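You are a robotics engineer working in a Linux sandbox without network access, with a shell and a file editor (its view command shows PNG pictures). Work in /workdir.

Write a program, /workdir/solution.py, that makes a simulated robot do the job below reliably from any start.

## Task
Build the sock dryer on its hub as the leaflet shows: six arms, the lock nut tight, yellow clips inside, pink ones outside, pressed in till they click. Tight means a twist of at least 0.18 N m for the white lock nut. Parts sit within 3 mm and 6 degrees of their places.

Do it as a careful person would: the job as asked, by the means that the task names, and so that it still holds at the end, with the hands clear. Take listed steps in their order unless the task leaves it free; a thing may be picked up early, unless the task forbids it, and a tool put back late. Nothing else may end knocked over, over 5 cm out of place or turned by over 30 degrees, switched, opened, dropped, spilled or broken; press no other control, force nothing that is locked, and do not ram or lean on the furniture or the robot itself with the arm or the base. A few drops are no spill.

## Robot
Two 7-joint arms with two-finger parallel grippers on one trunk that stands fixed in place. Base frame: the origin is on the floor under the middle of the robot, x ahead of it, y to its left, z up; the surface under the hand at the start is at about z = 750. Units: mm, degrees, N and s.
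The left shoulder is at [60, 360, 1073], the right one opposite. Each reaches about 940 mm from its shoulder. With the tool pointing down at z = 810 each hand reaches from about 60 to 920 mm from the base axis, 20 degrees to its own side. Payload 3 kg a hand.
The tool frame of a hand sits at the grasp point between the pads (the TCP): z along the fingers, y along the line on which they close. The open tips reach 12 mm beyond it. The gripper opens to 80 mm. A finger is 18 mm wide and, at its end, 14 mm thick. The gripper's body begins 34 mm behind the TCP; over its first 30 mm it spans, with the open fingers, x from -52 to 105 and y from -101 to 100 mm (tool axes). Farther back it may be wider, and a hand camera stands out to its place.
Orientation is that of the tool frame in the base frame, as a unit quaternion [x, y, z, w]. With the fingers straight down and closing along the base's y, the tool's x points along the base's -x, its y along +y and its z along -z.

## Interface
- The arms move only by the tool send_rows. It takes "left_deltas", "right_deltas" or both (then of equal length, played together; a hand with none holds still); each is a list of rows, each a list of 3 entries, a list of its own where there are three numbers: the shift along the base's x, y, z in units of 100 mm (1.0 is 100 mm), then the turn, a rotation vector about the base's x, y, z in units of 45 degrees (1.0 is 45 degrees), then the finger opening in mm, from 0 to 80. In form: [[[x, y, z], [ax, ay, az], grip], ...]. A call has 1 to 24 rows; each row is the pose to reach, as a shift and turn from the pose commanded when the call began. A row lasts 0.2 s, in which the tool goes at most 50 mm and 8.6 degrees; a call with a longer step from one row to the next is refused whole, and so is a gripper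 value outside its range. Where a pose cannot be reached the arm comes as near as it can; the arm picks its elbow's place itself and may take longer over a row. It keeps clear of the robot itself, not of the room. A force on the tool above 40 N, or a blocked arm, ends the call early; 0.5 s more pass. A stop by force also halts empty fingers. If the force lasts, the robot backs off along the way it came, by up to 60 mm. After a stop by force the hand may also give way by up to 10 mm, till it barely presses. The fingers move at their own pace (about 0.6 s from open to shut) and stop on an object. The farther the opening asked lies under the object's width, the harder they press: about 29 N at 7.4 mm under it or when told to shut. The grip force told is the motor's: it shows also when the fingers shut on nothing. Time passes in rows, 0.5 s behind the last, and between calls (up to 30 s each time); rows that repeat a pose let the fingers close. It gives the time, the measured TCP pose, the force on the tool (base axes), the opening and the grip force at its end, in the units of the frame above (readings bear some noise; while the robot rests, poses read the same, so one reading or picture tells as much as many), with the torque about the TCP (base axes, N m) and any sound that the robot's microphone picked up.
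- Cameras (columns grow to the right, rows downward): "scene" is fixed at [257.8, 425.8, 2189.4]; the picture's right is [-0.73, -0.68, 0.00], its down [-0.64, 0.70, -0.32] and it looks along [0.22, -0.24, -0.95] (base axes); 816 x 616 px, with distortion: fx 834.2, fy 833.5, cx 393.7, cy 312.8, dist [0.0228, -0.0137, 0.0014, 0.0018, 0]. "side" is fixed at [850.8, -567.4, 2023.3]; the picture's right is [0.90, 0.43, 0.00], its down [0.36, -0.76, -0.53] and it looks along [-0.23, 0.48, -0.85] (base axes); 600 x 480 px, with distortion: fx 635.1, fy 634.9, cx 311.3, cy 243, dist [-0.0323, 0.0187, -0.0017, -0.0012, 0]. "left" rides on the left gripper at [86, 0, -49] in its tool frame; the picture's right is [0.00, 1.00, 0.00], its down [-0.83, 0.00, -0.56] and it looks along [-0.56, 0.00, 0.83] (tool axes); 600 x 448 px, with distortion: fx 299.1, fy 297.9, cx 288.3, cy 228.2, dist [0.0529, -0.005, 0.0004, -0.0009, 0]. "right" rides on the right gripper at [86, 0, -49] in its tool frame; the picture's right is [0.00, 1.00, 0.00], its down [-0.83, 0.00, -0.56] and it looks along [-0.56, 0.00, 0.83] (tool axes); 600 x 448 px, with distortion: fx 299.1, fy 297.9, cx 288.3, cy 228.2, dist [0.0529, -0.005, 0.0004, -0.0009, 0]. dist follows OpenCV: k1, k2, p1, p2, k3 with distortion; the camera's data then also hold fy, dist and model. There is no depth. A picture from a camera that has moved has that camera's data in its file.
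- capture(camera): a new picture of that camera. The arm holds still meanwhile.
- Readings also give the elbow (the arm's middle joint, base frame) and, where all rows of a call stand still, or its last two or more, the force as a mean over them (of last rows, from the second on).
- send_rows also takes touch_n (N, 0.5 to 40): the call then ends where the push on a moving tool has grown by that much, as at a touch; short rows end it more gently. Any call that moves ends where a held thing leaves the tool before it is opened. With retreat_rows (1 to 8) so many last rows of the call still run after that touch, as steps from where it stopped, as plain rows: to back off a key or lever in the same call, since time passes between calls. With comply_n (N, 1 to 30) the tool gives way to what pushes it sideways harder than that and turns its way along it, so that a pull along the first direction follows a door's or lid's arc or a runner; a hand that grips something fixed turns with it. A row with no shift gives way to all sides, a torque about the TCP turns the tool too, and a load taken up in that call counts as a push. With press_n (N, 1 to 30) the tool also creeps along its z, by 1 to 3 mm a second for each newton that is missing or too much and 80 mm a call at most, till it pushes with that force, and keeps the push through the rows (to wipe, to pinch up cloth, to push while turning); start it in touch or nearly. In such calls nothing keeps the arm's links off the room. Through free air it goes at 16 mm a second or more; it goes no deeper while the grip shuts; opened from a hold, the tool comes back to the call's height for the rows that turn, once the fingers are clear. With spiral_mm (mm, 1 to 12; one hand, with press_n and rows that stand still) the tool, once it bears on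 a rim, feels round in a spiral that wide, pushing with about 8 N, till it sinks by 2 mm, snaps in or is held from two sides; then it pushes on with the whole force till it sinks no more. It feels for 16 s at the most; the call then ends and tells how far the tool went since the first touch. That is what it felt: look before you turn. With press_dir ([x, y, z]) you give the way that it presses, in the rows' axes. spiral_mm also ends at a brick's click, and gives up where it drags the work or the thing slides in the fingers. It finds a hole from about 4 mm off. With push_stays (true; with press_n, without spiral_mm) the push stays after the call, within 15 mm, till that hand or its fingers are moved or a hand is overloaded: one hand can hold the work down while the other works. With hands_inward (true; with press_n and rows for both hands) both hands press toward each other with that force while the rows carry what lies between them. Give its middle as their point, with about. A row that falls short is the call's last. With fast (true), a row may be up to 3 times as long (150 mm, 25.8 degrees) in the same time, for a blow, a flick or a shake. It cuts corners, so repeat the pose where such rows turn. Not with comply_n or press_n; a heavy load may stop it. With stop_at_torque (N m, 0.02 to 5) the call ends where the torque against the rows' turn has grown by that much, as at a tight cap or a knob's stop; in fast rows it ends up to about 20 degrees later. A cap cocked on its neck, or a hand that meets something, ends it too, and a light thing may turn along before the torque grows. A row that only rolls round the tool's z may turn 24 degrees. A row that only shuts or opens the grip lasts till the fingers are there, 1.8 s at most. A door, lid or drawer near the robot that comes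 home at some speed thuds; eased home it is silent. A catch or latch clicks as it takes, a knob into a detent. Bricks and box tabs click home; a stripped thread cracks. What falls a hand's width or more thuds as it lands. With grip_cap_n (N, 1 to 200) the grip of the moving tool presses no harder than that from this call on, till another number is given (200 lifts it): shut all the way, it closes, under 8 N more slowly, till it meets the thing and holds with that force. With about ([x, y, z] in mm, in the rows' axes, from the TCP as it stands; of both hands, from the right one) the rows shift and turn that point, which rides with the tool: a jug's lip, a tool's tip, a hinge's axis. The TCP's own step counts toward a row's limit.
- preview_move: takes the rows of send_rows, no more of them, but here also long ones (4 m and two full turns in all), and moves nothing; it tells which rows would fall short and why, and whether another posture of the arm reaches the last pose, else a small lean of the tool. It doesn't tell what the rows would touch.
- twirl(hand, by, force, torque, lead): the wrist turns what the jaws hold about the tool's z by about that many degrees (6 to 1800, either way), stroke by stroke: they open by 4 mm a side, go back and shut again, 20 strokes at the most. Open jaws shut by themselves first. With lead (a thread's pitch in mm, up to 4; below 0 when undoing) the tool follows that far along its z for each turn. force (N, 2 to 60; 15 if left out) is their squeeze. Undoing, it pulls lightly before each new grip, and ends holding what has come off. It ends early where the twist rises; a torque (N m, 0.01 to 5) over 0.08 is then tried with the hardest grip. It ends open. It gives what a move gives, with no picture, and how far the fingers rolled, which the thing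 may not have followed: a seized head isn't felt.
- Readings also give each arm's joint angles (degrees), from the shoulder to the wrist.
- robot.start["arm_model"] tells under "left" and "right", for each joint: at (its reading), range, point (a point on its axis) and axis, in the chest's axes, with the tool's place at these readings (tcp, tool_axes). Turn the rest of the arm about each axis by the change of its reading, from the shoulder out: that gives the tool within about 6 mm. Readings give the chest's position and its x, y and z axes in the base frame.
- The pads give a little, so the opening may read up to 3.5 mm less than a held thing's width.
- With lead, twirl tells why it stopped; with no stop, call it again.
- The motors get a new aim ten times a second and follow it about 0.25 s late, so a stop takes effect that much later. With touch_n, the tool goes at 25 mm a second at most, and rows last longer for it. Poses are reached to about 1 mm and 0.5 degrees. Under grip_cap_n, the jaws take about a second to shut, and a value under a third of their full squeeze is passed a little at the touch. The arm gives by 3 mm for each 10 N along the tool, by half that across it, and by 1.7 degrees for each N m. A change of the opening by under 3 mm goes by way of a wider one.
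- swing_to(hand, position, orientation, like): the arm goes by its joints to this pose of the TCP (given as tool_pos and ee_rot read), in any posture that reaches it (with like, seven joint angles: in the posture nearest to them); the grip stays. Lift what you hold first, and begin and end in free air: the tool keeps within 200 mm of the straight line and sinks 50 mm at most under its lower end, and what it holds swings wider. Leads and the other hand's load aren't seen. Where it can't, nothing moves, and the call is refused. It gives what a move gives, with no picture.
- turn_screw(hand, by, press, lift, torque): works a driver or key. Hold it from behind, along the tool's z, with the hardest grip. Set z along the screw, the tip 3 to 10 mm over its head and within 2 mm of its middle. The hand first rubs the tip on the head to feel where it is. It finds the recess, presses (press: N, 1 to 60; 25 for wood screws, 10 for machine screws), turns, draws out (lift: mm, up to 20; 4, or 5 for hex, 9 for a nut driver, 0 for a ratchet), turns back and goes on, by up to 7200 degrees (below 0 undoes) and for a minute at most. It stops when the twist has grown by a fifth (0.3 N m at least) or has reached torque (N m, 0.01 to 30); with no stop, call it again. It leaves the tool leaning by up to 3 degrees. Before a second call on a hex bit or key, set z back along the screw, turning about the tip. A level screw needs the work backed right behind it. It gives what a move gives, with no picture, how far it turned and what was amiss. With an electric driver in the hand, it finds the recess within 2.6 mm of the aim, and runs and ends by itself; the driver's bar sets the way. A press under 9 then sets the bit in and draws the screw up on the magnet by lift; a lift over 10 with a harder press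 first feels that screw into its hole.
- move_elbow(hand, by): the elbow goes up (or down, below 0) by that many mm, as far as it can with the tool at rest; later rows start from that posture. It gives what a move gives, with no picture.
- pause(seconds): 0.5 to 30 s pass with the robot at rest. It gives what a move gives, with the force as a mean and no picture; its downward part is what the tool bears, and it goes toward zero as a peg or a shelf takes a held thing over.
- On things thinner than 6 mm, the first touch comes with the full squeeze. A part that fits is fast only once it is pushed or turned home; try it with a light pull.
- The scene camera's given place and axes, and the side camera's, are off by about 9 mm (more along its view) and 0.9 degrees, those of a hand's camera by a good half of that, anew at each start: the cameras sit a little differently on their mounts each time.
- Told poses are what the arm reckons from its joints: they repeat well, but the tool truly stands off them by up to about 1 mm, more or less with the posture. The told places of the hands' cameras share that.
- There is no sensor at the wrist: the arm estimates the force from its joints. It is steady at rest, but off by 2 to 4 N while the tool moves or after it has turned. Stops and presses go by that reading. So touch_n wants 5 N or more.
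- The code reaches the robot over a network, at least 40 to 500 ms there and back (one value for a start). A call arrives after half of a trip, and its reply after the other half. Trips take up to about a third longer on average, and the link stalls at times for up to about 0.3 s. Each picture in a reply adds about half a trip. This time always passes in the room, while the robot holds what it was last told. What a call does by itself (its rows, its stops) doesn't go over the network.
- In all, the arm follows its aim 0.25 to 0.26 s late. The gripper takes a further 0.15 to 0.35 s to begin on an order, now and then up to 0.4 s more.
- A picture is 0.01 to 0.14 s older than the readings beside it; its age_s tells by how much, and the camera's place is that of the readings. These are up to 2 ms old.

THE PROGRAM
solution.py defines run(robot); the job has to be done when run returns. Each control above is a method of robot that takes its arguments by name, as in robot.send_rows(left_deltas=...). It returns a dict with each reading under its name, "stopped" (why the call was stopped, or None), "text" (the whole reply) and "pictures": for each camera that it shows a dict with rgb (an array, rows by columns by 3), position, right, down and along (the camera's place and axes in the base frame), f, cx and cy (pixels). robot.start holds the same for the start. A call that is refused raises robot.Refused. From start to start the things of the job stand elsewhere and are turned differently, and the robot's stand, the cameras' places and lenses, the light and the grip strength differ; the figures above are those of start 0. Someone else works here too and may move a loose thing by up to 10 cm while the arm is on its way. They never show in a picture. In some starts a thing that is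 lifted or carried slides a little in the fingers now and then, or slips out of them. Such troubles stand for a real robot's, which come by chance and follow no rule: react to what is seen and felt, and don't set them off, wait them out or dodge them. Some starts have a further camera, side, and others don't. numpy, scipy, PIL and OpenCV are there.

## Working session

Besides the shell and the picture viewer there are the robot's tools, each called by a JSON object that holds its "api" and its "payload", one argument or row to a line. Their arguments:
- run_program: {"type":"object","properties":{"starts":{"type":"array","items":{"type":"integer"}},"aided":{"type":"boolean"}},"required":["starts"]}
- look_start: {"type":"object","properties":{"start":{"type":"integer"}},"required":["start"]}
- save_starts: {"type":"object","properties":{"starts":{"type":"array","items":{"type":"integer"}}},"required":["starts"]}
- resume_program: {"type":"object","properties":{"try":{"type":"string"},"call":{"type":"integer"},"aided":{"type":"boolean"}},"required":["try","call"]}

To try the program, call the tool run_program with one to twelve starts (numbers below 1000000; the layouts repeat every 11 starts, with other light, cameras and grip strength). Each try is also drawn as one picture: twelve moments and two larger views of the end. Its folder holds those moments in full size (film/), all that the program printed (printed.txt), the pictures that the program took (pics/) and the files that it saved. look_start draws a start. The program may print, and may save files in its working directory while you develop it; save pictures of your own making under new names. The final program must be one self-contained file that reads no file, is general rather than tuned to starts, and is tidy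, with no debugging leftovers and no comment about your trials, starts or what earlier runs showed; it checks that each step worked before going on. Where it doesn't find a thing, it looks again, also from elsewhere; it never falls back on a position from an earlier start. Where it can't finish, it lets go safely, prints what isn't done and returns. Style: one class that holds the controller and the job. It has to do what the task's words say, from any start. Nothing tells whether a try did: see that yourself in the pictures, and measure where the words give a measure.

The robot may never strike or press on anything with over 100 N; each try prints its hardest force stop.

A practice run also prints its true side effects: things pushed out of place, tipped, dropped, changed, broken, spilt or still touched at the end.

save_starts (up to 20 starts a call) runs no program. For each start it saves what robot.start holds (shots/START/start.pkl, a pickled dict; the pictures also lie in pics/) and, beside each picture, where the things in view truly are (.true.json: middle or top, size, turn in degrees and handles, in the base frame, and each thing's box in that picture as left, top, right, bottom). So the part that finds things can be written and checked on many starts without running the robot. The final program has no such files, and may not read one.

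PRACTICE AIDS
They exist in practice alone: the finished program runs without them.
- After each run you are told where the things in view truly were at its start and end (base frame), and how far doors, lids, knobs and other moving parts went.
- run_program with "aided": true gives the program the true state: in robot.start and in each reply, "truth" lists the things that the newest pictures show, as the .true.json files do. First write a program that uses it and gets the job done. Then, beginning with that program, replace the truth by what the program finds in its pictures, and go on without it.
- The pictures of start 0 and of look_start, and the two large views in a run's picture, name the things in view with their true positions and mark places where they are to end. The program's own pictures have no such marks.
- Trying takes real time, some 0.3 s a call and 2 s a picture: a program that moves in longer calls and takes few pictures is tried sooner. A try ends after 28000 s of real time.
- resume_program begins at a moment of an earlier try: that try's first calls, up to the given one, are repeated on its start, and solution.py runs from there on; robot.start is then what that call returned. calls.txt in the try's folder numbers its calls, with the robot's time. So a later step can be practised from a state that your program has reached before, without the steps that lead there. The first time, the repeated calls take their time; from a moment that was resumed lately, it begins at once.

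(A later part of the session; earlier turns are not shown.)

```bash
cd /workdir; cat src/c_vision.py
```

```text
# ---------------------------------------------------------------- pictures

def make_shot(picture, mount=None):
    """A picture with its camera. mount corrects the told pose of the camera."""
    told = shift(*picture["position"])
    left, _, right = np.linalg.svd(np.array([picture["right"], picture["down"], picture["along"]], float).T)
    told[:3, :3] = left @ right
    rgb = cv2.GaussianBlur(np.asarray(picture["rgb"], np.float32), (0, 0), 0.7)
    return SimpleNamespace(told=told, pose=told if mount is None else told @ mount, rgb=rgb, masks={},
                           focal=np.array([picture["f"], picture.get("fy", picture["f"])], float),
                           centre=np.array([picture["cx"], picture["cy"]], float),
                           dist=np.r_[picture.get("dist", []), np.zeros(5)][:5],
                           hidden=np.zeros(rgb.shape[:2], np.uint8))


def project(shot, points):
    local = (np.asarray(points, float) - shot.pose[:3, 3]) @ shot.pose[:3, :3]
    depth = np.maximum(local[..., 2], 1e-3)
    x, y = np.clip(local[..., 0] / depth, -2, 2), np.clip(local[..., 1] / depth, -2, 2)
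    k1, k2, p1, p2, k3 = shot.dist
    r = np.minimum(x * x + y * y, 2.5)
    gain = 1 + r * (k1 + r * (k2 + r * k3))
    bent = [x * gain + 2 * p1 * x * y + p2 * (r + 2 * x * x), y * gain + p1 * (r + 2 * y * y) + 2 * p2 * x * y]
    return np.stack(bent, -1) * shot.focal + shot.centre


def sample(image, pixels, outside=0):
    """The image at a list or a grid of pixels."""
    grid = np.asarray(pixels, np.float32)
    if grid.ndim == 2:
        return sample(image, grid[None], outside)[0] if len(grid) else np.zeros((0,) + image.shape[2:])
    return cv2.remap(image, grid, None, cv2.INTER_LINEAR, borderValue=outside)


def silhouette(shot, shape, pose, grow=0):
    mask = np.zeros(shot.hidden.shape, np.uint8)
    for corners in shape.solids:
        points = apply(pose, corners)
        ahead = (points - shot.pose[:3, 3]) @ shot.pose[:3, 2] > 5
        if ahead.sum() > 2:
            hull = cv2.convexHull((project(shot, points[ahead]) * 8).astype(np.int32))
            cv2.fillConvexPoly(mask, hull, 1, shift=3)
    return cv2.dilate(mask, np.ones((2 * grow + 1,) * 2, np.uint8)) if grow else mask


def match_edges(shot, shape, pose, reach, colour=None):
    """Looks across each visible edge for its place in the picture, up to reach pixels away.

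    With a colour it takes only the outline and looks for the end of that colour's mask."""
    index, outline = visible_edges(shape, apply(inverse(pose), shot.pose[:3, 3]))
    if colour:
        index = index[outline]
    points = apply(pose, shape.points[index])
    pixels = project(shot, points)
    keep = np.all((pixels > 6) & (pixels < np.array(shot.hidden.shape[::-1]) - 7), 1)
    keep &= sample(shot.hidden, pixels, 1) == 0
    index, points, pixels = index[keep], points[keep], pixels[keep]
    along = unit(project(shot, points + 0.2 * shape.along[index] @ pose[:3, :3].T) - pixels)
    across = along[:, ::-1] * [1, -1]
    outward = project(shot, points + 0.2 * (shape.first + shape.second)[index] @ pose[:3, :3].T) - pixels
    across[(across * outward).sum(1) < 0] *= -1
    found = SimpleNamespace(shot=shot, points=shape.points[index], across=across, pixels=pixels, weight=np.zeros(0))
    if not len(index):
        return found
    steps = np.arange(-reach - 1.5, reach + 1.6, 0.5)
    grid = pixels[:, None] + steps[None, :, None] * across[:, None]
    image = shot.masks[colour] if colour else shot.rgb
    profile = sum(sample(image, grid + side * along[:, None]) for side in (-0.8, 0.8)) / 2
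    slope = profile[:, :-2] - profile[:, 2:]
    slope = (slope[:, :-2] + 2 * slope[:, 1:-1] + slope[:, 2:]) / 4
    strength = np.maximum(slope, 0) * 60 if colour else np.linalg.norm(slope, axis=2)
    before, middle, after = strength[:, :-2], strength[:, 1:-1], strength[:, 2:]
    steps = steps[3:-3]
    merit = np.where((middle >= before) & (middle > after) & (middle > 3.5),
                     np.sqrt(middle) * np.exp(-0.5 * (steps / reach) ** 2), 0)
    at = np.arange(len(index)), merit.argmax(1)
    bend = np.minimum(before[at] - 2 * middle[at] + after[at], -1e-6)
    offset = steps[at[1]] + np.clip(0.25 * (before[at] - after[at]) / bend, -0.25, 0.25)
    found.pixels = pixels + offset[:, None] * across
    found.weight = np.where(merit[at] > 0, np.minimum(middle[at] / 15, 1), 0)
    return found


def misfit(found, pose):
    return ((project(found.shot, apply(pose, found.points)) - found.pixels) * found.across).sum(1)


def improve(residuals, weight, guess, spread, scale, rounds=2):
    """Robust Gauss-Newton steps; spread is how far each unknown is expected to lie from zero."""
    prior = 1 / np.asarray(spread, float) ** 2
    for _ in range(rounds):
        error = residuals(guess)
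        slopes = np.array([residuals(guess + step) - error for step in 0.01 * np.eye(len(guess))]) / 0.01
        weighted = slopes * weight / (1 + (error / scale) ** 2)
        guess = guess - np.linalg.solve(weighted @ slopes.T + np.diag(prior), weighted @ error + prior * guess)
    return guess


def fit(shots, shape, pose, frame, spread, colour=None, coarse=(), fine=(3, 2, 2)):
    """Moves a shape along and about the axes of frame till its edges lie on those of the pictures.

    Returns the pose and the share of its edges that the pictures confirm."""
    rest, change = inverse(frame) @ pose, np.zeros(6)
    for reach, mask in [(reach, colour) for reach in coarse] + [(reach, None) for reach in fine]:
        found = [match_edges(shot, shape, frame @ from_vector(change) @ rest, reach, mask) for shot in shots]
        weight = np.concatenate([each.weight for each in found])
        if len(weight) < 12:
            return pose, 0.0

        def residuals(vector):
            moved = frame @ from_vector(vector) @ rest
            return np.concatenate([misfit(each, moved) for each in found])

        change = improve(residuals, weight, change, spread, reach / 3)
    agreement = np.exp(-0.5 * (residuals(change) / 0.8) ** 2) * (weight > 0)
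    return frame @ from_vector(change) @ rest, float(agreement.mean())


def tints(shot):
    """Logarithms of red and of blue over green, which shade and exposure hardly change."""
    red, green, blue = np.log(shot.rgb + 3).transpose(2, 0, 1)
    return red - green, blue - green


def colour_cast(shot):
    """The camera's colour cast, told by the wood and by the bench's mat."""
    red, blue = tints(shot)
    lit = (shot.rgb[..., 1] > 40) & (shot.rgb.max(2) < 250)
    wood = lit & (red > 0.1) & (red < 0.4) & (blue < -0.22) & (blue > -0.65)
    mat = lit & (red < -0.55) & (np.abs(blue + 0.05) < 0.17)
    return np.array([np.median(red[wood]) - 0.225 if wood.sum() > 3000 else np.nan,
                     np.median(blue[mat]) + 0.035 if mat.sum() > 15000 else np.nan])


def add_masks(shot, cast, on_wood=False):
    """Sorts the pixels by colour. Where wood is known to be the background, any cool tint is teal."""
    red, blue = (tint - offset for tint, offset in zip(tints(shot), cast))
    bright = shot.rgb.max(2)
    teal = (red < -0.5) & (blue > 0.025) & (bright > 20) | (red < -0.3) & (blue > 0.04) & (bright > 140)
    yellow = (blue < -0.42 - 1.2 * red) & (blue < -0.6) | (blue < -0.25 - 2.2 * red) & (blue < -0.42) & (bright > 170)
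    masks = {"wood": (red > 0.1) & (red < 0.45) & (blue < -0.2) & (blue > -0.7),
             "mat": (red < -0.25) & (blue < 0.025) & (blue > -0.2),
             "teal": teal & (blue < 0.22) | on_wood & (red < -0.22),
             "white": (np.abs(red) < 0.12) & (np.abs(blue) < 0.16) & (bright > 55),
             "yellow": (red > 0) & (red < 0.36) & yellow & (bright > 25),
             "pink": (red > 0.36) & (blue > -0.08) & (bright > 30)}
    shot.masks = {name: mask.astype(np.float32) for name, mask in masks.items()}


def coverage(shot, shape, pose, colour):
    """Of a shape's silhouette: the share in view, the share of that in colour, and the colour round it."""
    pixels = project(shot, apply(pose, shape.points))
    in_view = float(np.mean(sample(shot.hidden, pixels, 1) == 0))
    if in_view == 0:
        return 0.0, 0.0, 1.0
    inside = silhouette(shot, shape, pose)
    around = cv2.dilate(inside, np.ones((9, 9), np.uint8)) - cv2.dilate(inside, np.ones((3, 3), np.uint8))
    shares = [cv2.mean(shot.masks[colour], area & ~shot.hidden)[0] for area in (inside, around)]
    return in_view, *shares


def sight_lines(shot, pixels):
    matrix = np.array([[shot.focal[0], 0, shot.centre[0]], [0, shot.focal[1], shot.centre[1]], [0, 0, 1]])
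    flat = cv2.undistortPoints(np.asarray(pixels, float).reshape(-1, 1, 2), matrix, shot.dist)[:, 0]
    return unit(np.c_[flat, np.ones(len(flat))]) @ shot.pose[:3, :3].T


def ground(shot, pixels, z):
    """Where the sight lines of pixels meet the level z, at most 2.5 m away."""
    rays = sight_lines(shot, pixels)
    length = np.minimum((z - shot.pose[2, 3]) / np.minimum(rays[:, 2], -1e-3), 2500)
    return shot.pose[:3, 3] + rays * length[:, None]


def shadow(shot, shape, pose):
    """The coarse silhouette of a large shape, which may reach behind the camera."""
    rows, columns = shot.hidden.shape
    pixels = np.stack(np.meshgrid(np.arange(1.5, columns, 4), np.arange(1.5, rows, 4)), -1)
    eye = apply(inverse(pose), shot.pose[:3, 3])
    mask = blocked(shape, eye, eye + sight_lines(shot, pixels) @ pose[:3, :3], np.inf).reshape(pixels.shape[:2])
    return cv2.dilate(cv2.resize(mask.astype(np.uint8), (columns, rows)), np.ones((5, 5), np.uint8))


def vote(shots, colour, levels, low, high, size, cell=2.0, most=8):
    """Places between the corners low and high where, seen from above, a bar of this size has the colour.

    Returns (score, pose) pairs, the best first."""
    length, width = size
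    half = int((length / 2 + 22) / cell) + 1
    xs, ys = (np.arange(a - half * cell, b + half * cell, cell) for a, b in zip(low[:2], high[:2]))
    grid = np.stack(np.meshgrid(xs, ys, [0.0], indexing="ij"), -1)[:, :, 0]
    evidence = np.zeros(grid.shape[:2] + (2,), np.float32)
    for shot, z in product(shots, levels):
        pixels = project(shot, grid + [0, 0, z])
        known = sample(shot.hidden, pixels, 1) == 0
        evidence += np.dstack([sample(shot.masks[colour], pixels) * known, known]) / len(levels)
    dx, dy = np.mgrid[-half:half + 1, -half:half + 1] * cell
    yaws = np.arange(0, 180, 7.5) if length > width else [0.0]
    scores = []
    for yaw in np.radians(yaws):
        along, across = dx * np.cos(yaw) + dy * np.sin(yaw), dy * np.cos(yaw) - dx * np.sin(yaw)
        distance = np.hypot(np.maximum(np.abs(along) - (length - width) / 2, 0), across) - width / 2
        shares = []
        for area in (distance < 0, (distance > 7) & (distance < 20)):
            mean = cv2.filter2D(evidence, -1, (area / area.sum()).astype(np.float32), borderType=cv2.BORDER_CONSTANT)
            shares.append(mean[..., 0] / np.maximum(mean[..., 1] + 0.05, 0.6))
        scores.append(shares[0] - shares[1])
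    best, which = np.max(scores, 0), np.argmax(scores, 0)
    places = []
    while len(places) < most and best.max() > 0.3:
        at = np.unravel_index(best.argmax(), best.shape)
        pose = shift(*grid[at][:2], np.mean(levels)) @ turn("z", yaws[which[at]])
        places.append((float(best[at]), pose))
        local = apply(inverse(pose), grid)
        best[np.hypot(np.maximum(np.abs(local[..., 0]) - 0.6 * (length - width), 0), local[..., 1]) < width + 8] = 0
    return places


def slot_yaw(shot, frame, radii):
    """How far the hub's slots, empty or with arms in them, are turned in a frame: the wedges are redder."""
    angles = np.radians(np.arange(0, 360, 0.5))
    circle = np.c_[np.cos(angles), np.sin(angles), np.zeros(len(angles))]
    red = sum(sample(shot.rgb, project(shot, apply(frame, radius * circle)))[:, 0] for radius in radii)
    return np.degrees(np.angle(-(red * np.exp(6j * angles)).sum())) / 6


def find_leaflet(shots, jig):
    """The leaflet's pose: white along the border of its face, the mat before and beside its foot."""
    paper = np.vstack([leaflet_face(np.linspace(-200, 200, 11), (8, 25)), leaflet_face((-203, 203), (50, 90, 140))])
    mat = np.vstack([box((-10, -25), np.linspace(-200, 200, 11), [0]), box((-2, 5, 12), (-232, 232), [0])])
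    yaw, out, aside, best = 0.0, 290.0, 0.0, 0.0
    foot = shift(*jig[:3, 3]) @ shift(z=-JIG_HEIGHT)
    for yaws, outs, asides in ((np.arange(-48, 49, 4), np.arange(-130, 131, 10), np.arange(-240, 241, 20)),
                               (np.arange(-4, 4.1, 1), np.arange(-12, 13, 3), np.arange(-40, 41, 5))):
        offsets = box(out + outs, aside + asides, [0])
        for angle in yaw + yaws:
            score = 0
            for colour, points in (("white", paper), ("mat", mat)):
                places = apply(foot @ turn("z", angle), offsets[:, None] + points)
                votes = seen = 0
                for shot in shots:
                    pixels = project(shot, places)
                    known = sample(shot.hidden, pixels, 1) == 0
                    votes, seen = votes + known * (2 * sample(shot.masks[colour], pixels) - 1), seen + known
                score = score + (votes / np.maximum(seen, 1)).mean(1) / 2
            if score.max() > best:
                best, yaw, (out, aside, _) = score.max(), angle, offsets[score.argmax()]
    return foot @ turn("z", yaw) @ shift(out, aside), float(best)


def stand_places(shots):
    """Places where the pictures show a wooden disc with the mat round it, the likeliest first."""
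    level = TABLE_Z + JIG_HEIGHT
    plain = [SimpleNamespace(**{**vars(shot), "hidden": (shot.masks["wood"] + shot.masks["mat"] == 0).astype(np.uint8)})
             for shot in shots]
    places = []
    for score, pose in vote(plain, "wood", [level], (300, -350), (850, 350), (305, 305), 5, 4):
        around = apply(pose, ring(JIG_RADIUS + 30, 0, sides=72))
        mat = np.max([sample(shot.masks["mat"], project(shot, around)) for shot in shots], 0).mean()
        if mat > 0.3:
            places.append((score + mat, pose[:3, 3]))
    return [place for _, place in sorted(places, key=lambda each: -each[0])]


def find_hub(shot, near, spread):
    """The pose of the stand with the hub as one picture shows it, or None."""
    places = vote([shot], "white", [near[2] + 12], near - spread, near + spread, (84, 84), 1.5, 2)
    best = 0.68, None
    for (_, place), yaw in product(places, range(0, 60, 10)):
        pose = shift(z=-12) @ place @ turn("z", yaw)
        pose, _ = fit([shot], HUB, pose, pose, (5, 5, 5, 0.1, 0.1, 5), fine=(6, 4, 2))
        pose, agreement = fit([shot], JIG, pose, pose, (5, 5, 5, 0.7, 0.7, 5), fine=(6, 4, 2, 2))
        best = max(best, (agreement, pose), key=lambda found: found[0])
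    return best[1]


def told_mount(tools, cameras):
    """Where the robot reckons the camera on the hand, and by how much its told places stand off that."""
    tools, cameras = np.array(tools), np.array(cameras)
    terms = np.vstack([np.c_[tool[:3, :3], np.eye(3)] for tool in tools] + [0.2 * np.eye(6)[3:]])
    solution = np.linalg.lstsq(terms, np.r_[(cameras - tools)[:, :3, 3].ravel(), 0, 0, 0], rcond=None)[0]
    mount = shift(*solution[:3])
    mount[:3, :3] = Rotation.from_matrix((inverse(tools) @ cameras)[:, :3, :3]).mean().as_matrix()
    return mount, solution[3:]


def true_mount(found, correction, jig):
    """The camera's offset from its told pose, and the stand's pose, from edges found in several pictures."""
    def posed(vector):
        for each, sag in zip(found, vector[12:].reshape(-1, 3)):
            each.shot.pose = shift(*sag) @ correction @ each.shot.told @ from_vector(vector[:6])
        return jig @ from_vector(vector[6:12])

    def residuals(vector):
        pose = posed(vector)
        return np.concatenate([misfit(each, pose) for each in found])

    spread = [5, 5, 5, 0.6, 0.6, 0.6, 30, 30, 0.1, 0.02, 0.02, 10] + [0.06] * 3 * len(found)
    guess = np.zeros(len(spread))
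    for scale in (30, 1, 0.6):
        guess = improve(residuals, np.concatenate([each.weight for each in found]), guess, spread, scale, 3)
        found = [match_edges(each.shot, JIG, posed(guess), 2) for each in found]
    return from_vector(guess[:6]), jig @ shift(*guess[6:9]) @ turn("z", guess[11])


def refit(shots, kind, guesses, spread, frame=None, coarse=(8, 5, 3)):
    """The best fit of a part from several first guesses: its pose, and a score from 0 to 1."""
    best = guesses[0], 0.0
    for guess in guesses:
        about = shift(*apply(guess, kind.middle)) if frame is None else frame
        pose, agreement = fit(shots, kind.shape, guess, about, spread, kind.colour, coarse, (2, 2))
        in_view, coloured, _ = np.transpose([coverage(shot, kind.shape, pose, kind.colour) for shot in shots])
        score = agreement * np.average(coloured, weights=in_view + 1e-6)
        if score > best[1]:
            best = pose, score
    return best


def guess_lies(shots, evidence, kind, point):
    """For each way that a part can lie, the poses near a point that best suit each picture's evidence."""
    places = point + box(*[np.arange(-45, 46, 7.5)] * 2, np.arange(-8, 41, 8))
    points = (kind.shape.cloud - kind.middle)[::len(kind.shape.cloud) // 30]
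    for lie, slope in product(kind.lies, (0, 30)):
        turns = [turn("z", yaw) @ turn(axis, side * slope) @ lie
                 for yaw, axis, side in product(range(0, 360, 15), "xy"[:1 + bool(slope)], (1, -1)[:1 + bool(slope)])]
        scores = np.array([sum(sample(image, project(shot, places[:, None] + apply(each, points))).mean(1)
                               for shot, image in zip(shots, evidence)) for each in turns])
        which, where = np.unravel_index(scores.argmax(), scores.shape)
        yield shift(*places[where]) @ turns[which] @ shift(*np.negative(kind.middle))


def guess_poses(shot, kind, unexplained):
    """For each place where the unexplained colour suggests an upright part, the poses to try."""
    _, labels, stats, _ = cv2.connectedComponentsWithStats(unexplained)
    foot = TABLE_Z + kind.stands
    for label in 1 + np.flatnonzero((stats[1:, 4] > 60) & (stats[1:, 4] < 60000)):
        pixels = np.argwhere(labels == label)[::5, ::-1]
        points = ground(shot, pixels, foot + kind.middle[2])
        distance = np.median(np.linalg.norm(points - shot.pose[:3, 3], axis=1))
        if distance > SIGHT or stats[label, 4] * (distance / shot.focal[0]) ** 2 < 0.4 * np.prod(kind.size):
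            continue
        levels = foot + kind.middle[2] * np.array([0.3, 0.8, 1.3, 1.8])
        low, high = np.percentile(points, [1, 99], axis=0)
        if max(high - low) < 400:
            for _, place in vote([shot], kind.colour, levels, low, high, kind.size, most=2 * kind.count):
                yield [shift(*place[:2, 3], foot) @ turn("z", bearing(place[:, 0]) + yaw) for yaw in kind.yaws]
```

```bash
cd /workdir; cat src/d_kin.py
```

```text
# ---------------------------------------------------------------- the robot's arms

def make_chain(start, hand):
    model = start["arm_model"][hand]
    chest, tool = shift(*start["chest position"]), shift(*model["tcp"])
    chest[:3, :3], tool[:3, :3] = np.transpose(start["chest axes"]), np.transpose(model["tool_axes"])
    return SimpleNamespace(at=np.array(model["at"]), limits=np.array(model["range"]), tool=chest @ tool,
                           points=apply(chest, model["point"]), axes=unit(model["axis"] @ chest[:3, :3].T))


def forward(chain, joints):
    """Tool axes, tool place, joint places and joint axes for each row of joint angles."""
    rotation, offset = np.tile(np.eye(3), (len(joints), 1, 1)), np.zeros((len(joints), 3))
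    points, axes = [], []
    for point, axis, angles in zip(chain.points, chain.axes, np.radians(joints - chain.at).T):
        points.append(rotation @ point + offset)
        axes.append(rotation @ axis)
        cross, angles = np.cross(np.eye(3), axis), angles[:, None, None]
        rotation = rotation @ (np.eye(3) + np.sin(angles) * cross + (1 - np.cos(angles)) * (cross @ cross))
        offset = points[-1] - rotation @ point
    return rotation @ chain.tool[:3, :3], rotation @ chain.tool[:3, 3] + offset, np.stack(points, 1), np.stack(axes, 1)


def heading(pose):
    """The turn about the vertical of a tool that points more or less down."""
    return np.degrees(np.arctan2(-pose[..., 1, 0] - pose[..., 0, 1], pose[..., 1, 1] - pose[..., 0, 0]))


def postures(chain, poses, spare=1.0):
    """Joint angles for tool poses, elbow up, and which of them are reached with room to spare."""
    poses = np.array(poses)
    low = chain.limits[:, 0] + [5, 5, 5, 28, 5, 36, 5] + spare * np.array([5, 5, 5, 16, 5, 12, 18])
    high = chain.limits[:, 1] - 5 - spare * np.array([5, 5, 5, 3, 5, 8, 18])
    sense, middle = np.sign(chain.axes[0, 2]), chain.limits[6].mean()
    wrist = poses[:, :3, 3] - 200 * poses[:, :3, 2] - chain.points[0]
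    around = np.degrees(np.arctan2(wrist[:, 1], wrist[:, 0]))
    joints = np.tile([0.0, 25, 0, 105, 0, 50, 0], (len(poses), 1))
    joints[:, 0], joints[:, 6] = sense * around, middle + wrap(sense * (around - heading(poses)) - middle)
    for step in range(24):
        axes, place, points, directions = forward(chain, joints)
        twist = np.cross(axes, poses[:, :3, :3], axis=1).sum(2) / 2
        error = np.c_[(poses[:, :3, 3] - place) / 300, twist]
        slopes = np.concatenate([np.cross(directions, place[:, None] - points) / 300, directions], 2)
        pull = np.diag([0, 0, 0.05 if step < 14 else 0, 0, 0, 0, 0])
        change = np.linalg.solve(slopes @ slopes.transpose(0, 2, 1) + pull + 0.002 * np.eye(7),
                                 slopes @ error[..., None] - (np.radians(joints) @ pull)[..., None])[..., 0]
        change /= np.maximum(np.abs(change).max(1, keepdims=True) / 0.4, 1)
        joints = joints + np.degrees(change)
        free = middle + wrap(joints[:, 6] - middle)
        joints = np.clip(joints, low, high)
        if step < 12:
            joints[:, 6] = free
    aligned = np.einsum("nij,nij->n", axes, poses[:, :3, :3]) > 2.99
    return joints, aligned & (np.linalg.norm(error, axis=1) < 0.002) & (np.abs(joints[:, 2]) < 25)


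def between(a, b, share):
    """A pose part of the way from a to b."""
    return a @ from_vector(share * to_vector(inverse(a) @ b))


def box_distance(points, boxes):
    """The least distance from points to boxes; below zero if one lies inside."""
    if not len(points):
        return np.inf
    beyond = np.maximum(boxes[:, :1] - points, points - boxes[:, 1:])
    return float((np.linalg.norm(np.maximum(beyond, 0), axis=2) + np.minimum(beyond.max(2), 0)).min())


def box_points(boxes, count=2):
    """A lattice of points in each box; the least of them are its corners."""
    return boxes[:, :1] + box(*[np.linspace(0, 1, count)] * 3) * (boxes[:, 1:] - boxes[:, :1])


def shares(distance, angle, pace=45.0):
    """How much of a move is done after each row; a longer one begins and ends at half speed."""
    count = int(np.ceil(max(distance / pace, angle / 7.4)))
    return np.r_[(np.arange(count) + 0.5) / count, 1] if count > 1 else [1.0]


def within_reach(chain, pose):
    """The pose, drawn toward or away from the shoulder till the arm is neither stretched nor folded."""
    _, shoulder, _, elbow, _, wrist, flange = chain.points
    span = np.linalg.norm(elbow - shoulder) + np.linalg.norm(wrist - elbow) - 8
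    for _ in range(3):
        out = apply(pose, (0, 0, (wrist - chain.tool[:3, 3]) @ chain.tool[:3, 2])) - shoulder
        along = out @ pose[:3, 2]
        across = np.linalg.norm(out - along * pose[:3, 2]) - np.linalg.norm(np.cross(flange - wrist, chain.axes[6]))
        length = np.hypot(along, across)
        pose = shift(*(np.clip(length, 0.42 * span, span) - length) * unit(out[:2])) @ pose
    return pose


def route(chain, start, end, joints, goal):
    """Rows along a straight line, the tool turning as it would if the joints went evenly to their goal."""
    def poses(steps):
        frames = np.tile(np.eye(4), (len(steps), 1, 1))
        frames[:, :3, :3] = forward(chain, joints + np.outer(steps, goal - joints))[0]
        frames = frames @ [between(frames[0].T @ start, frames[-1].T @ end, step) for step in steps]
        frames[:, :3, 3] = start[:3, 3] + np.outer(steps, (end - start)[:3, 3])
        return frames

    rough = poses(np.linspace(0, 1, 7))
    angle = 6.2 * max(gap(a, b)[1] for a, b in zip(rough, rough[1:]))
    return [within_reach(chain, pose) for pose in poses([0, *shares(gap(start, end)[0], angle, 44)])]


def limb_centres(chain, joints):
    """Centres of balls of LIMB_RADIUS that cover the wrist and the forearm."""
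    _, _, points, axes = forward(chain, joints)
    wrist, back = points[:, 5], unit(points[:, 3] - points[:, 5])
    return np.stack([wrist + along * back + aside * axes[:, 5]
                     for along, aside in ((0, 0), (0, 65), (0, -65), (90, 65), (90, -65), (180, 0), (270, 0))], 1)


def racked(part):
    """Whether a clip stands in a hole of its rack."""
    return bool(part.kind.stands) and part.pose[2, 2] > 0.98 and abs(part.pose[2, 3] - TABLE_Z - RACK_TOP) < 3


def support(part):
    """The height of what a part rests on."""
    return TABLE_Z + RACK_TOP if racked(part) else max(apply(part.pose, part.kind.shape.points)[:, 2].min(), TABLE_Z)


def grasps(kind, pose, floor, choice):
    """The ways to grip a part that lies at this pose, from a PLAIN, USUAL or TIGHT choice.

    Each has the tool's pose, the way out from it, and hold: the part's pose in the shut hand."""
    for place, sign in product(kind.sites, (1, -1)):
        closing, centre = sign * pose[:3, :3] @ place.axis, shift(*apply(pose, place.point))
        slope = 90 - angle_between(closing, (0, 0, 1))
        if abs(slope) > 46 or place.width > 70 or centre[2, 3] < floor + place.over or choice is PLAIN and place.cost:
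            continue
        down, level = unit(closing[2] * closing - [0, 0, 1]), np.eye(4)
        level[:3, :3] = np.c_[np.cross(closing, down), closing, down]
        pitches = [0] + [side * pitch for pitch in choice.pitches for side in (1, -1)]
        twists = [(0, 0)] + [(side * skew, 0) for skew in choice.skews if skew <= place.skew for side in (1, -1)]
        if choice is not PLAIN:
            twists += [(0, roll) for roll in (place.rolls if abs(slope) < 10 or place.play else [slope])]
        for pitch, (skew, roll) in product(pitches, twists):
            slant, askew = np.radians(np.abs([pitch, skew]))
            opening = min(80, (place.width + place.slack) / np.cos(askew) + (24 - place.play) * np.tan(askew))
            square = level @ turn("y", pitch) @ inverse(PAD)
            tool = level @ turn("x", roll) @ inverse(level) @ square
            lowest = apply(centre @ tool, box((-9, 9), (-opening / 2 - 14, opening / 2 + 14), [12]))[:, 2].min()
            raised = centre @ shift(z=max(9 * (np.cos(slant) + np.sin(slant) - 1), floor + place.over - lowest))
            shut = raised @ turn("z", np.clip(skew, -place.play, place.play)) @ square
            tool = raised @ turn("z", skew) @ tool
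            if (raised - centre)[2, 3] < 11.5:
                yield SimpleNamespace(pose=tool, hold=inverse(shut) @ pose, opening=opening, site=place,
                                      twist=abs(skew) + abs(roll), way=(tool @ APPROACH - tool)[:3, 3],
                                      seats=place.seats and not roll and not (kind is KINDS["nut"] and pitch),
                                      cost=place.cost + 0.4 * abs(pitch) + 0.012 * pitch ** 2 + 1.2 * abs(skew)
                                      + 4 * abs(roll) + abs(slope - roll) * (abs(slope) > 10))


def takeovers(kind, hold, width):
    """The grasps, in a part's frame, by which a second hand can take it out of this hold and then mount it."""
    first = hand_boxes(width + 14)
    for grasp in grasps(kind, np.eye(4), 0, USUAL):
        if grasp.seats and not grasp.twist and not grasp.site.play and (hold @ grasp.pose)[2, 2] < 0.35:
            second, room = hand_boxes(grasp.opening), 30.0
            for pose in (hold @ grasp.pose @ shift(z=-back) for back in (0, 30, 60, 100)):
                if room > 6:
                    room = min(room, box_distance(apply(pose, np.vstack(box_points(second, 6))), first),
                               box_distance(apply(inverse(pose), np.vstack(box_points(first, 6))), second))
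            if room > 6:
                grasp.cost += 3 * max(20 - room, 0)
                yield grasp


def pushes(kind, pose, floor):
    """The ways to push a lying part aside with shut fingers: the point touched, the direction, the tool's poses."""
    leans = np.array([turn("z", yaw) @ DOWN @ turn("y", pitch) @ turn("x", roll)
                      for yaw, pitch, roll in product(range(0, 360, 20), range(-36, 37, 12), (-14, 0, 14))])
    tips = box((-9, 9), (-14, 14), (0, 12)) @ leans[:, :3, :3].transpose(0, 2, 1)
    for place, sign in product(kind.sites, (1, -1)):
        direction = sign * pose[:3, :3] @ place.axis
        if abs(direction[2]) < 0.3:
            direction = unit(direction * [1, 1, 0])
            touch = apply(pose, place.point) - direction * place.width / 2
            tools = leans.copy()
            tools[:, :3, 3] = touch - (tips @ direction).max(1)[:, None] * direction
            tools[:, 2, 3] = floor + place.over + 1 - tips[..., 2].min(1)
            yield touch, direction, tools


def pushed(kind, pose, touch, push):
    """About where a push at one point leaves a part."""
    lever = (touch - apply(pose, kind.middle)) * [1, 1, 0]
    angle = np.degrees(np.arctan2(np.cross(lever, push)[2], kind.size[0] ** 2 / 14 + lever @ lever))
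    return shift(*touch + push) @ turn("z", angle) @ shift(*-touch) @ pose
```

```bash
cd /workdir; sed -n 1,400p src/e_job.py
```

```text
# ---------------------------------------------------------------- the controller and the job

class SockDryerJob:
    """Drives the two hands, keeps track of the parts and builds the dryer.

    A step that does not work out raises RuntimeError; the job then frees the hands and plans anew."""

    def __init__(self, robot):
        self.robot, self.reading, self.heard = robot, robot.start, ""
        self.jig = self.hub = self.leaflet = None
        self.hands, self.parts, self.leads, self.mishaps = [], [], [], []
        self.rack_holes, self.bare_spots = [], []
        self.seats, self.stage, self.corrections = make_seats(), KINDS["arm"], 0
        self.surveyed = self.tight = False
        for name, side in HANDS.items():
            hand = SimpleNamespace(name=name, chain=make_chain(robot.start, name), grip=80.0, load=None, casts=[],
                                   rest=shift(270, 460 * side, FREE_Z + 160) @ DOWN, parked=False, idle=np.zeros(3),
                                   offset=np.zeros(3), bias=np.zeros(3), mount=np.eye(4), calibrated=False, stuck=False)
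            hand.aim = self.tool(hand)
            hand.camera = inverse(hand.aim) @ make_shot(robot.start["pictures"][name]).told
            self.hands.append(hand)

    # ------------------------------------------------------------ moving

    def call(self, control, **arguments):
        try:
            self.reading = getattr(self.robot, control)(**arguments)
        except self.robot.Refused as refusal:
            raise RuntimeError(f"{control} was refused: {refusal}") from refusal
        self.heard += str(self.reading.get("heard", ""))

    def tool(self, hand):
        pose = shift(*self.reading[hand.name + "_tool_pos"] + hand.offset)
        pose[:3, :3] = Rotation.from_quat(self.reading[hand.name + "_ee_rot"]).as_matrix()
        return pose

    def force(self, hand):
        return np.array(self.reading[hand.name + "_ft_force"])

    def opening(self, hand):
        return self.reading[hand.name + "_opening"]

    def joints(self, hand):
        return np.array(self.reading[hand.name + "_joint angles"])

    def move(self, hand, *steps, pace=45.0, **options):
        """Plays steps, each a pose to go straight to or an opening. Tells whether it got to the end."""
        rows, pose, grip = [], hand.aim, hand.grip
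        for step in steps:
            if np.ndim(step):
                rows += [(between(pose, step, share), grip) for share in shares(*gap(pose, step), pace)]
                pose = step
            else:
                grip = float(step)
                rows.append((pose, grip))
        for first in range(0, len(rows), 24):
            deltas = [[((pose - hand.aim)[:3, 3] / 100).tolist(), (to_vector(pose @ inverse(hand.aim))[3:] / 45).tolist(),
                       grip] for pose, grip in rows[first:first + 24]]
            self.call("send_rows", **{hand.name + "_deltas": deltas}, **options)
            hand.aim, hand.grip = rows[first:first + 24][-1]
            if self.reading["stopped"] or "out of reach" in self.reading["text"]:
                self.take_stock(hand)
                return False
        return True

    def set_fingers(self, hand, opening):
        """Opens or shuts the fingers, which may begin late, and waits for them."""
        for _ in range(4):
            squeezing = self.reading[hand.name + "_finger_force"] > 15
            if abs(self.opening(hand) - opening) > 2 and not (squeezing and opening == 0):
                self.move(hand, opening)

    def take_stock(self, hand):
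        """Takes the hand as it now stands for the start of the next rows."""
        hand.aim = self.tool(hand)
        squeezing = self.reading[hand.name + "_finger_force"] > 5
        hand.grip = 0.0 if squeezing else float(np.clip(self.opening(hand), 0, 80))

    def travel(self, hand, target, grip=None):
        """Goes to a pose by the lowest way that is clear, the other hand out of the way unless it holds a part."""
        if target is not hand.rest:
            self.park(*(other for other in self.hands if other is not hand and not other.load))
        nearby = np.all(np.array(gap(hand.aim, target)) < (60, 30))
        if self.tangled(hand) and not nearby:
            self.untangle(hand)
        hand.parked, hand.grip = False, hand.grip if grip is None else float(grip)
        goal = self.joints(hand) if nearby else postures(hand.chain, [target], 0)[0][0]
        cloud, width = self.obstacles(), max(hand.grip, self.opening(hand))
        for height in np.arange(min(hand.aim[2, 3], target[2, 3], FREE_Z), FREE_Z + 20, 15):
            start, end = (shift(z=max(height - pose[2, 3], 0)) @ pose for pose in (hand.aim, target))
            path = route(hand.chain, start, end, self.joints(hand), goal)
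            if self.leaflet is None or all(self.room(pose, width, cloud, hand.load) > 16 for pose in path):
                break
        path = [hand.aim] + path[int(height <= hand.aim[2, 3]):] + [target]
        arrived = self.move(hand, *path[1:])
        self.check_load(hand)
        if not arrived and max(gap(hand.aim, target)) > 3:
            reason = self.reading["stopped"] or "out of reach"
            self.mishaps.append((hand.name, target))
            passed = path[:max(1, np.argmin([sum(gap(hand.aim, pose)) for pose in path]))]
            self.move(hand, *passed[:-4:-1])
            hand.stuck = reason == "out of reach"
            raise RuntimeError(f"the {hand.name} hand did not get through: {reason}")
        self.raise_elbow(hand)

    def tangled(self, hand):
        """Whether the arm has got stuck, or its elbow or wrist has flipped out of the posture that plans take."""
        joints = self.joints(hand)
        return hand.stuck or abs(joints[2]) > 100 or abs(joints[4]) > 150 or joints[5] < 0

    def untangle(self, hand):
        """Goes straight up, and from there by the joints to the rest pose."""
        self.log("untangle", hand.name, self.joints(hand))  #DEV
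        self.move(hand, within_reach(hand.chain, shift(z=max(FREE_Z + 60 - hand.aim[2, 3], 0)) @ hand.aim))
        hand.stuck = False
        if hand.aim[2, 3] > FREE_Z - 40:
            with suppress(RuntimeError):
                self.call("swing_to", hand=hand.name, position=(hand.rest[:3, 3] - hand.offset).tolist(),
                          orientation=Rotation.from_matrix(hand.rest[:3, :3]).as_quat().tolist(),
                          like=postures(hand.chain, [hand.rest], 0)[0][0].tolist())
            self.take_stock(hand)
        self.log("  now", self.joints(hand), hand.aim[:3, 3])  #DEV

    def raise_elbow(self, hand):
        """Undoes the sideways drift of the elbow, which the plans take to be up."""
        joints = np.vstack([postures(hand.chain, [hand.aim], 0)[0], self.joints(hand)])
        best, elbow = forward(hand.chain, joints)[2][:, 3]
        if np.linalg.norm(best - elbow) > 120 and best[2] > elbow[2] + 30 and not self.tangled(hand):
            self.log("elbow", hand.name, joints.round().tolist(), best - elbow)  #DEV
            self.call("move_elbow", hand=hand.name, by=float(best[2] - elbow[2]))

    def park(self, *hands):
        for hand in hands:
            if not hand.parked:
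                self.travel(hand, hand.rest)
                if self.tangled(hand):
                    self.untangle(hand)
                hand.parked = True

    def check_load(self, hand):
        """Notices from the fingers that what they held is gone."""
        part = hand.load
        if part and self.opening(hand) < part.grasp.site.width - 8:
            hand.load = None
            self.forget(part, (part.pose + hand.aim)[:3, 3] / 2, hand.aim[:3, 3])
            raise RuntimeError(f"the {part.kind.name} slipped out of the {hand.name} hand")

    # ------------------------------------------------------------ keeping clear

    def obstacles(self, *but):
        """Points all over the stand, the leaflet, the parts and the tops of the racks."""
        clouds, left_out = [np.zeros((1, 3))], {id(part) for part in but}
        if self.leaflet is not None:
            clouds += [apply(self.jig, JIG.cloud), apply(self.leaflet, LEAFLET.cloud)]
        parts = [part for part in self.parts if id(part) not in left_out and part.hold is None]
        clouds += [apply(part.pose, part.kind.shape.cloud) for part in parts]
        holes = self.rack_holes + [part.pose for part in parts if racked(part)]
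        return np.vstack(clouds + [apply(pose, patch(20, 0, 8)) for pose in holes])

    def headroom(self, points):
        """How far each point lies off the bench, the stand with its legs, and the leaflet."""
        x, y, z = np.moveaxis(apply(inverse(self.jig), points), -1, 0)
        out, faces = np.hypot(x, y) - JIG_RADIUS, LEAFLET.planes[0]
        leaflet = (apply(inverse(self.leaflet), points) @ faces[:, :3].T + faces[:, 3]).max(-1)
        return np.min([z + JIG_HEIGHT, np.max([out, z, -JIG_THICKNESS - z], 0), np.maximum(out + 16, z), leaflet - 10], 0)

    def room(self, pose, opening, cloud, load=None):
        """How near the hand at this pose, or its load, comes to anything; 30 stands for far."""
        least = 30.0
        bodies = [(pose, hand_boxes(opening))] + ([(pose @ load.hold, load.kind.shape.boxes)] if load else [])
        for frame, boxes in bodies:
            local = (cloud - frame[:3, 3]) @ frame[:3, :3]
            near = np.all((local > boxes.min((0, 1)) - 20) & (local < boxes.max((0, 1)) + 20), 1)
            over = self.headroom(apply(frame, box_points(boxes))).min(1)
            if frame is pose:
                over[:6] += 8  # fingertips are meant to come close to what a part lies on
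            least = min(least, box_distance(local[near], boxes), over.min())
        return least

    def effort(self, hand, poses, ways, openings, cloud, spare=1.0):
        """What it costs to come in to each pose along its way (infinite if it cannot be done), and the joints."""
        joints, reached = postures(hand.chain, poses, spare)
        centres = limb_centres(hand.chain, joints)
        limbs = np.minimum(cKDTree(cloud).query(centres, distance_upper_bound=100)[0], self.headroom(centres)).min(1)
        other = self.hands[hand is self.hands[0]]
        ends = np.concatenate([centres[:, :1], np.array(poses)[:, None, :3, 3]], 1)
        apart = np.min([np.linalg.norm((ends - point)[..., :2], axis=2).min(1)
                        for point in (other.rest[:3, 3], other.chain.points[0])], 0)
        costs = (0.4 * np.maximum(65 - joints[:, 3], 0) + 0.3 * np.maximum(np.abs(joints[:, 4]) - 50, 0)
                 + 0.3 * np.maximum(np.abs(joints[:, 6] + 35) - 100, 0) + np.maximum(LIMB_RADIUS + 15 - limbs, 0)
                 + 0.2 * np.maximum(400 - apart, 0))
        costs[~reached | (limbs < LIMB_RADIUS) | (apart < 310)] = np.inf
        for name, pose in self.mishaps:
            unlike = np.abs(np.array(poses) - pose) * [1, 1, 1, 0.01]
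            costs += 45 * (name == hand.name) * (unlike.max((1, 2)) < 0.15)
        for k in np.flatnonzero(np.isfinite(costs)):
            offsets = list(np.linspace(np.zeros(3), ways[k], 1 + int(np.linalg.norm(ways[k]) / 12)))
            offsets += [ways[k] + (0, 0, up) for up in (18, 36, 54) if poses[k][2, 3] + up < self.jig[2, 3] + 20]
            room = 30.0
            while offsets and room >= 2 * spare:
                room = min(room, self.room(shift(*offsets.pop(0)) @ poses[k], openings[k], cloud))
            costs[k] += 4 * max(8 - room, 0) if room >= 2 * spare else np.inf
        return costs, joints

    # ------------------------------------------------------------ looking

    def snap(self, hand):
        """A picture from the hand at rest in free air; its camera's pose also tells the tool's best."""
        shot = make_shot(self.robot.capture(camera=hand.name)["pictures"][hand.name])
        self.place_shot(hand, shot)
        on_wood = False
        if hand.calibrated:
            hand.aim = shot.tool
            shot.stand, shot.leaflet = shadow(shot, STAND, self.jig), shadow(shot, LEAFLET, self.leaflet)
            on_wood = cv2.erode(shot.stand, np.ones((9, 9), np.uint8)) > 0
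        hand.casts.append(colour_cast(shot))
        add_masks(shot, [np.median(each[np.isfinite(each)]) if np.isfinite(each).any() else 0.0
                         for each in np.transpose(hand.casts)], on_wood)
        fingers = SimpleNamespace(solids=box_points(hand_boxes(self.opening(hand) + 4)[:6]))
        shot.hidden = shot.fingers = silhouette(shot, fingers, shot.tool, 2 if hand.calibrated else 25)
        return shot

    @staticmethod
    def place_shot(hand, shot):
        told = shift(*hand.offset - hand.bias) @ shot.told
        shot.pose, shot.tool = told @ hand.mount, told @ inverse(hand.camera)

    def views(self, hand, point, distance, pitches=(-20, 0, 15), rolls=(0,)):
        """Costs, joints and tool poses of the views of a point that the hand can take, the best first."""
        ahead = shift(*-apply(hand.camera, (0, 0, distance)))
        leans = list(product(range(0, 360, 30), pitches, rolls))
        poses = [shift(*point) @ turn("z", yaw) @ DOWN @ turn("y", pitch) @ turn("x", roll) @ ahead
                 for yaw, pitch, roll in leans]
        cloud = self.obstacles()
        costs, joints = self.effort(hand, poses, np.zeros((len(poses), 3)), [80] * len(poses), cloud)
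        costs += 0.1 * np.abs(joints - self.joints(hand))[:, 6] + 0.3 * np.abs(leans)[:, 1:].sum(1) + 10 * hand.parked
        return [(costs[k], joints[k], poses[k]) for k in np.argsort(costs)
                if np.isfinite(costs[k]) and self.room(poses[k], 80, cloud) > 20]

    # ------------------------------------------------------------ finding the hub

    def find_jig(self):
        """Looks from high up at the likeliest places of the round stand till one shows the hub."""
        shots = []
        for picture in self.robot.start["pictures"].values():
            shot = make_shot(picture)
            add_masks(shot, np.nan_to_num(colour_cast(shot)))
            shots.append(shot)
        places = stand_places(shots) + list(box((650, 450), (0, 250, -250), [TABLE_Z + JIG_HEIGHT]))
        for place in places:
            hand = self.hands[int(place[1] > 0)]
            for _ in range(2):
                facing = turn("z", bearing(place - hand.chain.points[0]) / 2)
                pose = shift(*place[:2], FREE_Z) @ facing @ shift(-70) @ DOWN
                self.travel(hand, within_reach(hand.chain, pose), 80)
                shot = self.snap(hand)
                nearer = stand_places([shot])
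                jig = find_hub(shot, nearer[0] if nearer else place, 60)
                if jig is not None:
                    self.jig = shift(*jig[:2, 3], TABLE_Z + JIG_HEIGHT) @ turn("z", bearing(jig[:, 0]))
                    shot.pose = self.jig @ inverse(jig) @ shot.pose
                    self.leaflet = find_leaflet([shot, shot] + shots, self.jig)[0]
                    return hand
                if not nearer:
                    break
                place = nearer[0]
        raise RuntimeError("the hub was not found")

    def calibrate(self, hand):
        """Views the hub from several sides to find both it and how the camera truly sits on the hand."""
        views = [view for view in self.views(hand, apply(self.jig, (0, 0, 10)), 195, (-22, 0, 20), (-18, 0, 18))
                 if abs(view[1][6] + 30) < 105]
        chosen = views[:1]
        while 0 < len(chosen) < 4:
            chosen.append(max(views, key=lambda view: min(
                gap(view[2], other[2])[1] + 2 * angle_between(view[2][:3, 2], other[2][:3, 2]) for other in chosen)))
        shots, tools, found = [], [], []
        for _, _, pose in sorted(chosen, key=lambda view: view[1][6]):
            self.travel(hand, pose, 80)
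            shot = self.snap(hand)
            jig = find_hub(shot, self.jig[:3, 3], 25)
            if jig is not None:
                jig = jig @ turn("z", 60 * round((bearing(self.jig[:, 0]) - bearing(jig[:, 0])) / 60))
                shots.append(shot)
                tools.append(self.tool(hand))
                found.append(match_edges(shot, JIG, jig, 2))
        if len(shots) < 3:
            raise RuntimeError(f"the {hand.name} camera does not see the hub well")
        hand.camera, hand.bias = told_mount(tools, [shot.told for shot in shots])
        hand.mount, jig = true_mount(found, shift(*-hand.bias), self.jig)
        if not any(other.calibrated for other in self.hands):
            self.jig = self.hub = shift(z=self.jig[2, 3] - jig[2, 3]) @ jig
        hand.offset, hand.calibrated = (self.jig - jig)[:3, 3], True
        self.log("calibrated", hand.name, len(shots), to_vector(hand.camera), hand.bias, to_vector(hand.mount), to_vector(jig), hand.offset)  #DEV
        for shot in shots:
            self.place_shot(hand, shot)
        return shots

    # ------------------------------------------------------------ finding the parts

    def loose(self, kind=None):
        return [part for part in self.parts
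                if part.seat is None and part.hold is None and (kind is None or part.kind is kind)]

    def missing(self, kind):
        return kind.count - sum(part.kind is kind for part in self.parts)

    def add(self, kind, pose, seen_from, astray=False):
        """Lists a part. One that turns up after the survey is doubted till it has been examined."""
        self.parts.append(SimpleNamespace(kind=kind, pose=pose, seat=None, hold=None, seen_from=seen_from,
                                          astray=astray, doubted=self.surveyed and not astray))

    def forget(self, part, *places):
        """Takes a part off the list and notes where to look for it."""
        self.parts = [other for other in self.parts if other is not part]
        if part.seat:
            part.seat.part = None
        self.leads += [np.r_[place[:2], self.floor(place)] for place in (*places, apply(part.pose, part.kind.middle))]

    def floor(self, point):
        on_stand = np.linalg.norm(point[:2] - self.jig[:2, 3]) < JIG_RADIUS and point[2] > self.jig[2, 3] - 5
        return TABLE_Z + JIG_HEIGHT * on_stand

    def cover(self, shot, shape, pose, but=None):
        """Marks in a picture what stands in front of a shape at this pose."""
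        eye, points = shot.pose[:3, 3], apply(pose, shape.cloud)
        shot.hidden = shot.fingers | (shot.stand if points[:, 2].mean() < self.jig[2, 3] else 0)
        things = [(part.kind.shape, part.pose) for part in self.parts if part is not but]
        for other, place in things + ([] if shape is HUB else [(HUB, self.hub)]):
            if np.linalg.norm(np.cross(place[:3, 3] - eye, unit(points - eye)), axis=1).min() < 70:
                local = apply(inverse(place), eye), apply(inverse(place), points)
                depths = [entry(faces, *local) for faces in other.planes]
                front = [corners for corners, depth in zip(other.solids, depths)
                         if (depth < 0.99).sum() > 0.5 * np.isfinite(depth).sum()]
                if front:
                    shot.hidden = shot.hidden | silhouette(shot, SimpleNamespace(solids=front), place, 2)

    def notice(self, shot, target=None):
        """Brings the list of loose parts in line with a picture; the target has to pass a stricter check."""
        eye = shot.pose[:3, 3]
        for part in sorted(self.loose(), key=lambda part: np.linalg.norm(part.pose[:3, 3] - eye)):
            kind, middle = part.kind, apply(part.pose, part.kind.middle)
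            distance = np.linalg.norm(middle - eye)
            if distance > SIGHT or angle_between(middle - eye, shot.pose[:3, 2]) > 50:
                continue
            self.cover(shot, kind.shape, part.pose, part)
            in_view, coloured, _ = coverage(shot, kind.shape, part.pose, kind.colour)
            nearer = part is target or distance < 1.15 * part.seen_from
            if in_view < 0.6 or (coloured > 0.75 and not nearer):
                continue
            guesses = [part.pose] if part.astray else [part.pose @ turn("z", yaw) for yaw in kind.yaws]
            pose, score = refit([shot], kind, guesses, FLAT)
            if score < 0.55 or gap(pose, part.pose)[0] > 5: self.log("   again", kind.name, to_vector(pose).round(), "score", score, "view", in_view, "col", coloured, "d", round(distance), "moved", np.array(gap(pose, part.pose)))  #DEV
            strict = part is target and not (part.astray and coloured > 0.85)
            if score > 0.5:
                part.pose, part.seen_from = pose, distance
            elif strict or coloured < 0.4 or (nearer and score < 0.35 and not part.astray):
                self.forget(part)
        for kind in KINDS.values():
            if self.missing(kind):
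                self.discover(shot, kind)

    def unexplained(self, shot, kind, but=None):
        """The pixels in a kind's colour that no known thing accounts for."""
        known = shot.fingers | (shot.leaflet > shot.stand)
        if kind.colour == "white":
            known |= silhouette(shot, HUB, self.hub, 3)
        for part in self.parts:
            if part.kind is kind and part is not but:
                known |= silhouette(shot, kind.shape, part.pose, 3)
        return (shot.masks[kind.colour] > known).astype(np.uint8)

    def discover(self, shot, kind):
        """Adds the parts of a kind that the picture shows upright on the bench or in a rack."""
        unexplained = self.unexplained(shot, kind)

        def fresh(pose, share):
            middle = apply(pose, kind.middle)
            if (angle_between(shot.pose[:3, 3] - middle, (0, 0, 1)) > 62
                    or cv2.mean(unexplained, silhouette(shot, kind.shape, pose))[0] < 0.6 * share
                    or any(np.linalg.norm(apply(part.pose, part.kind.middle) - middle) < 14 for part in self.parts)):
                return False
            self.cover(shot, kind.shape, pose)
            return self.missing(kind) and coverage(shot, kind.shape, pose, kind.colour)[0] > share

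        def accept(pose, score):
            if fresh(pose, 0.65):
                distance = np.linalg.norm(pose[:3, 3] - shot.pose[:3, 3])
                self.add(kind, pose, distance)
                unexplained[silhouette(shot, kind.shape, pose, 1) > 0] = 0
                self.log("   found", kind.name, to_vector(pose).round(), "score", score, "d", round(distance))  #DEV

        doubtful = []
        shot.hidden = shot.fingers | shot.stand | shot.leaflet
        for guesses in list(guess_poses(shot, kind, unexplained & (1 - shot.hidden))):
            if fresh(guesses[0], 0.5):
                pose, score = refit([shot], kind, guesses, FLAT)
                if score > 0.7:
```

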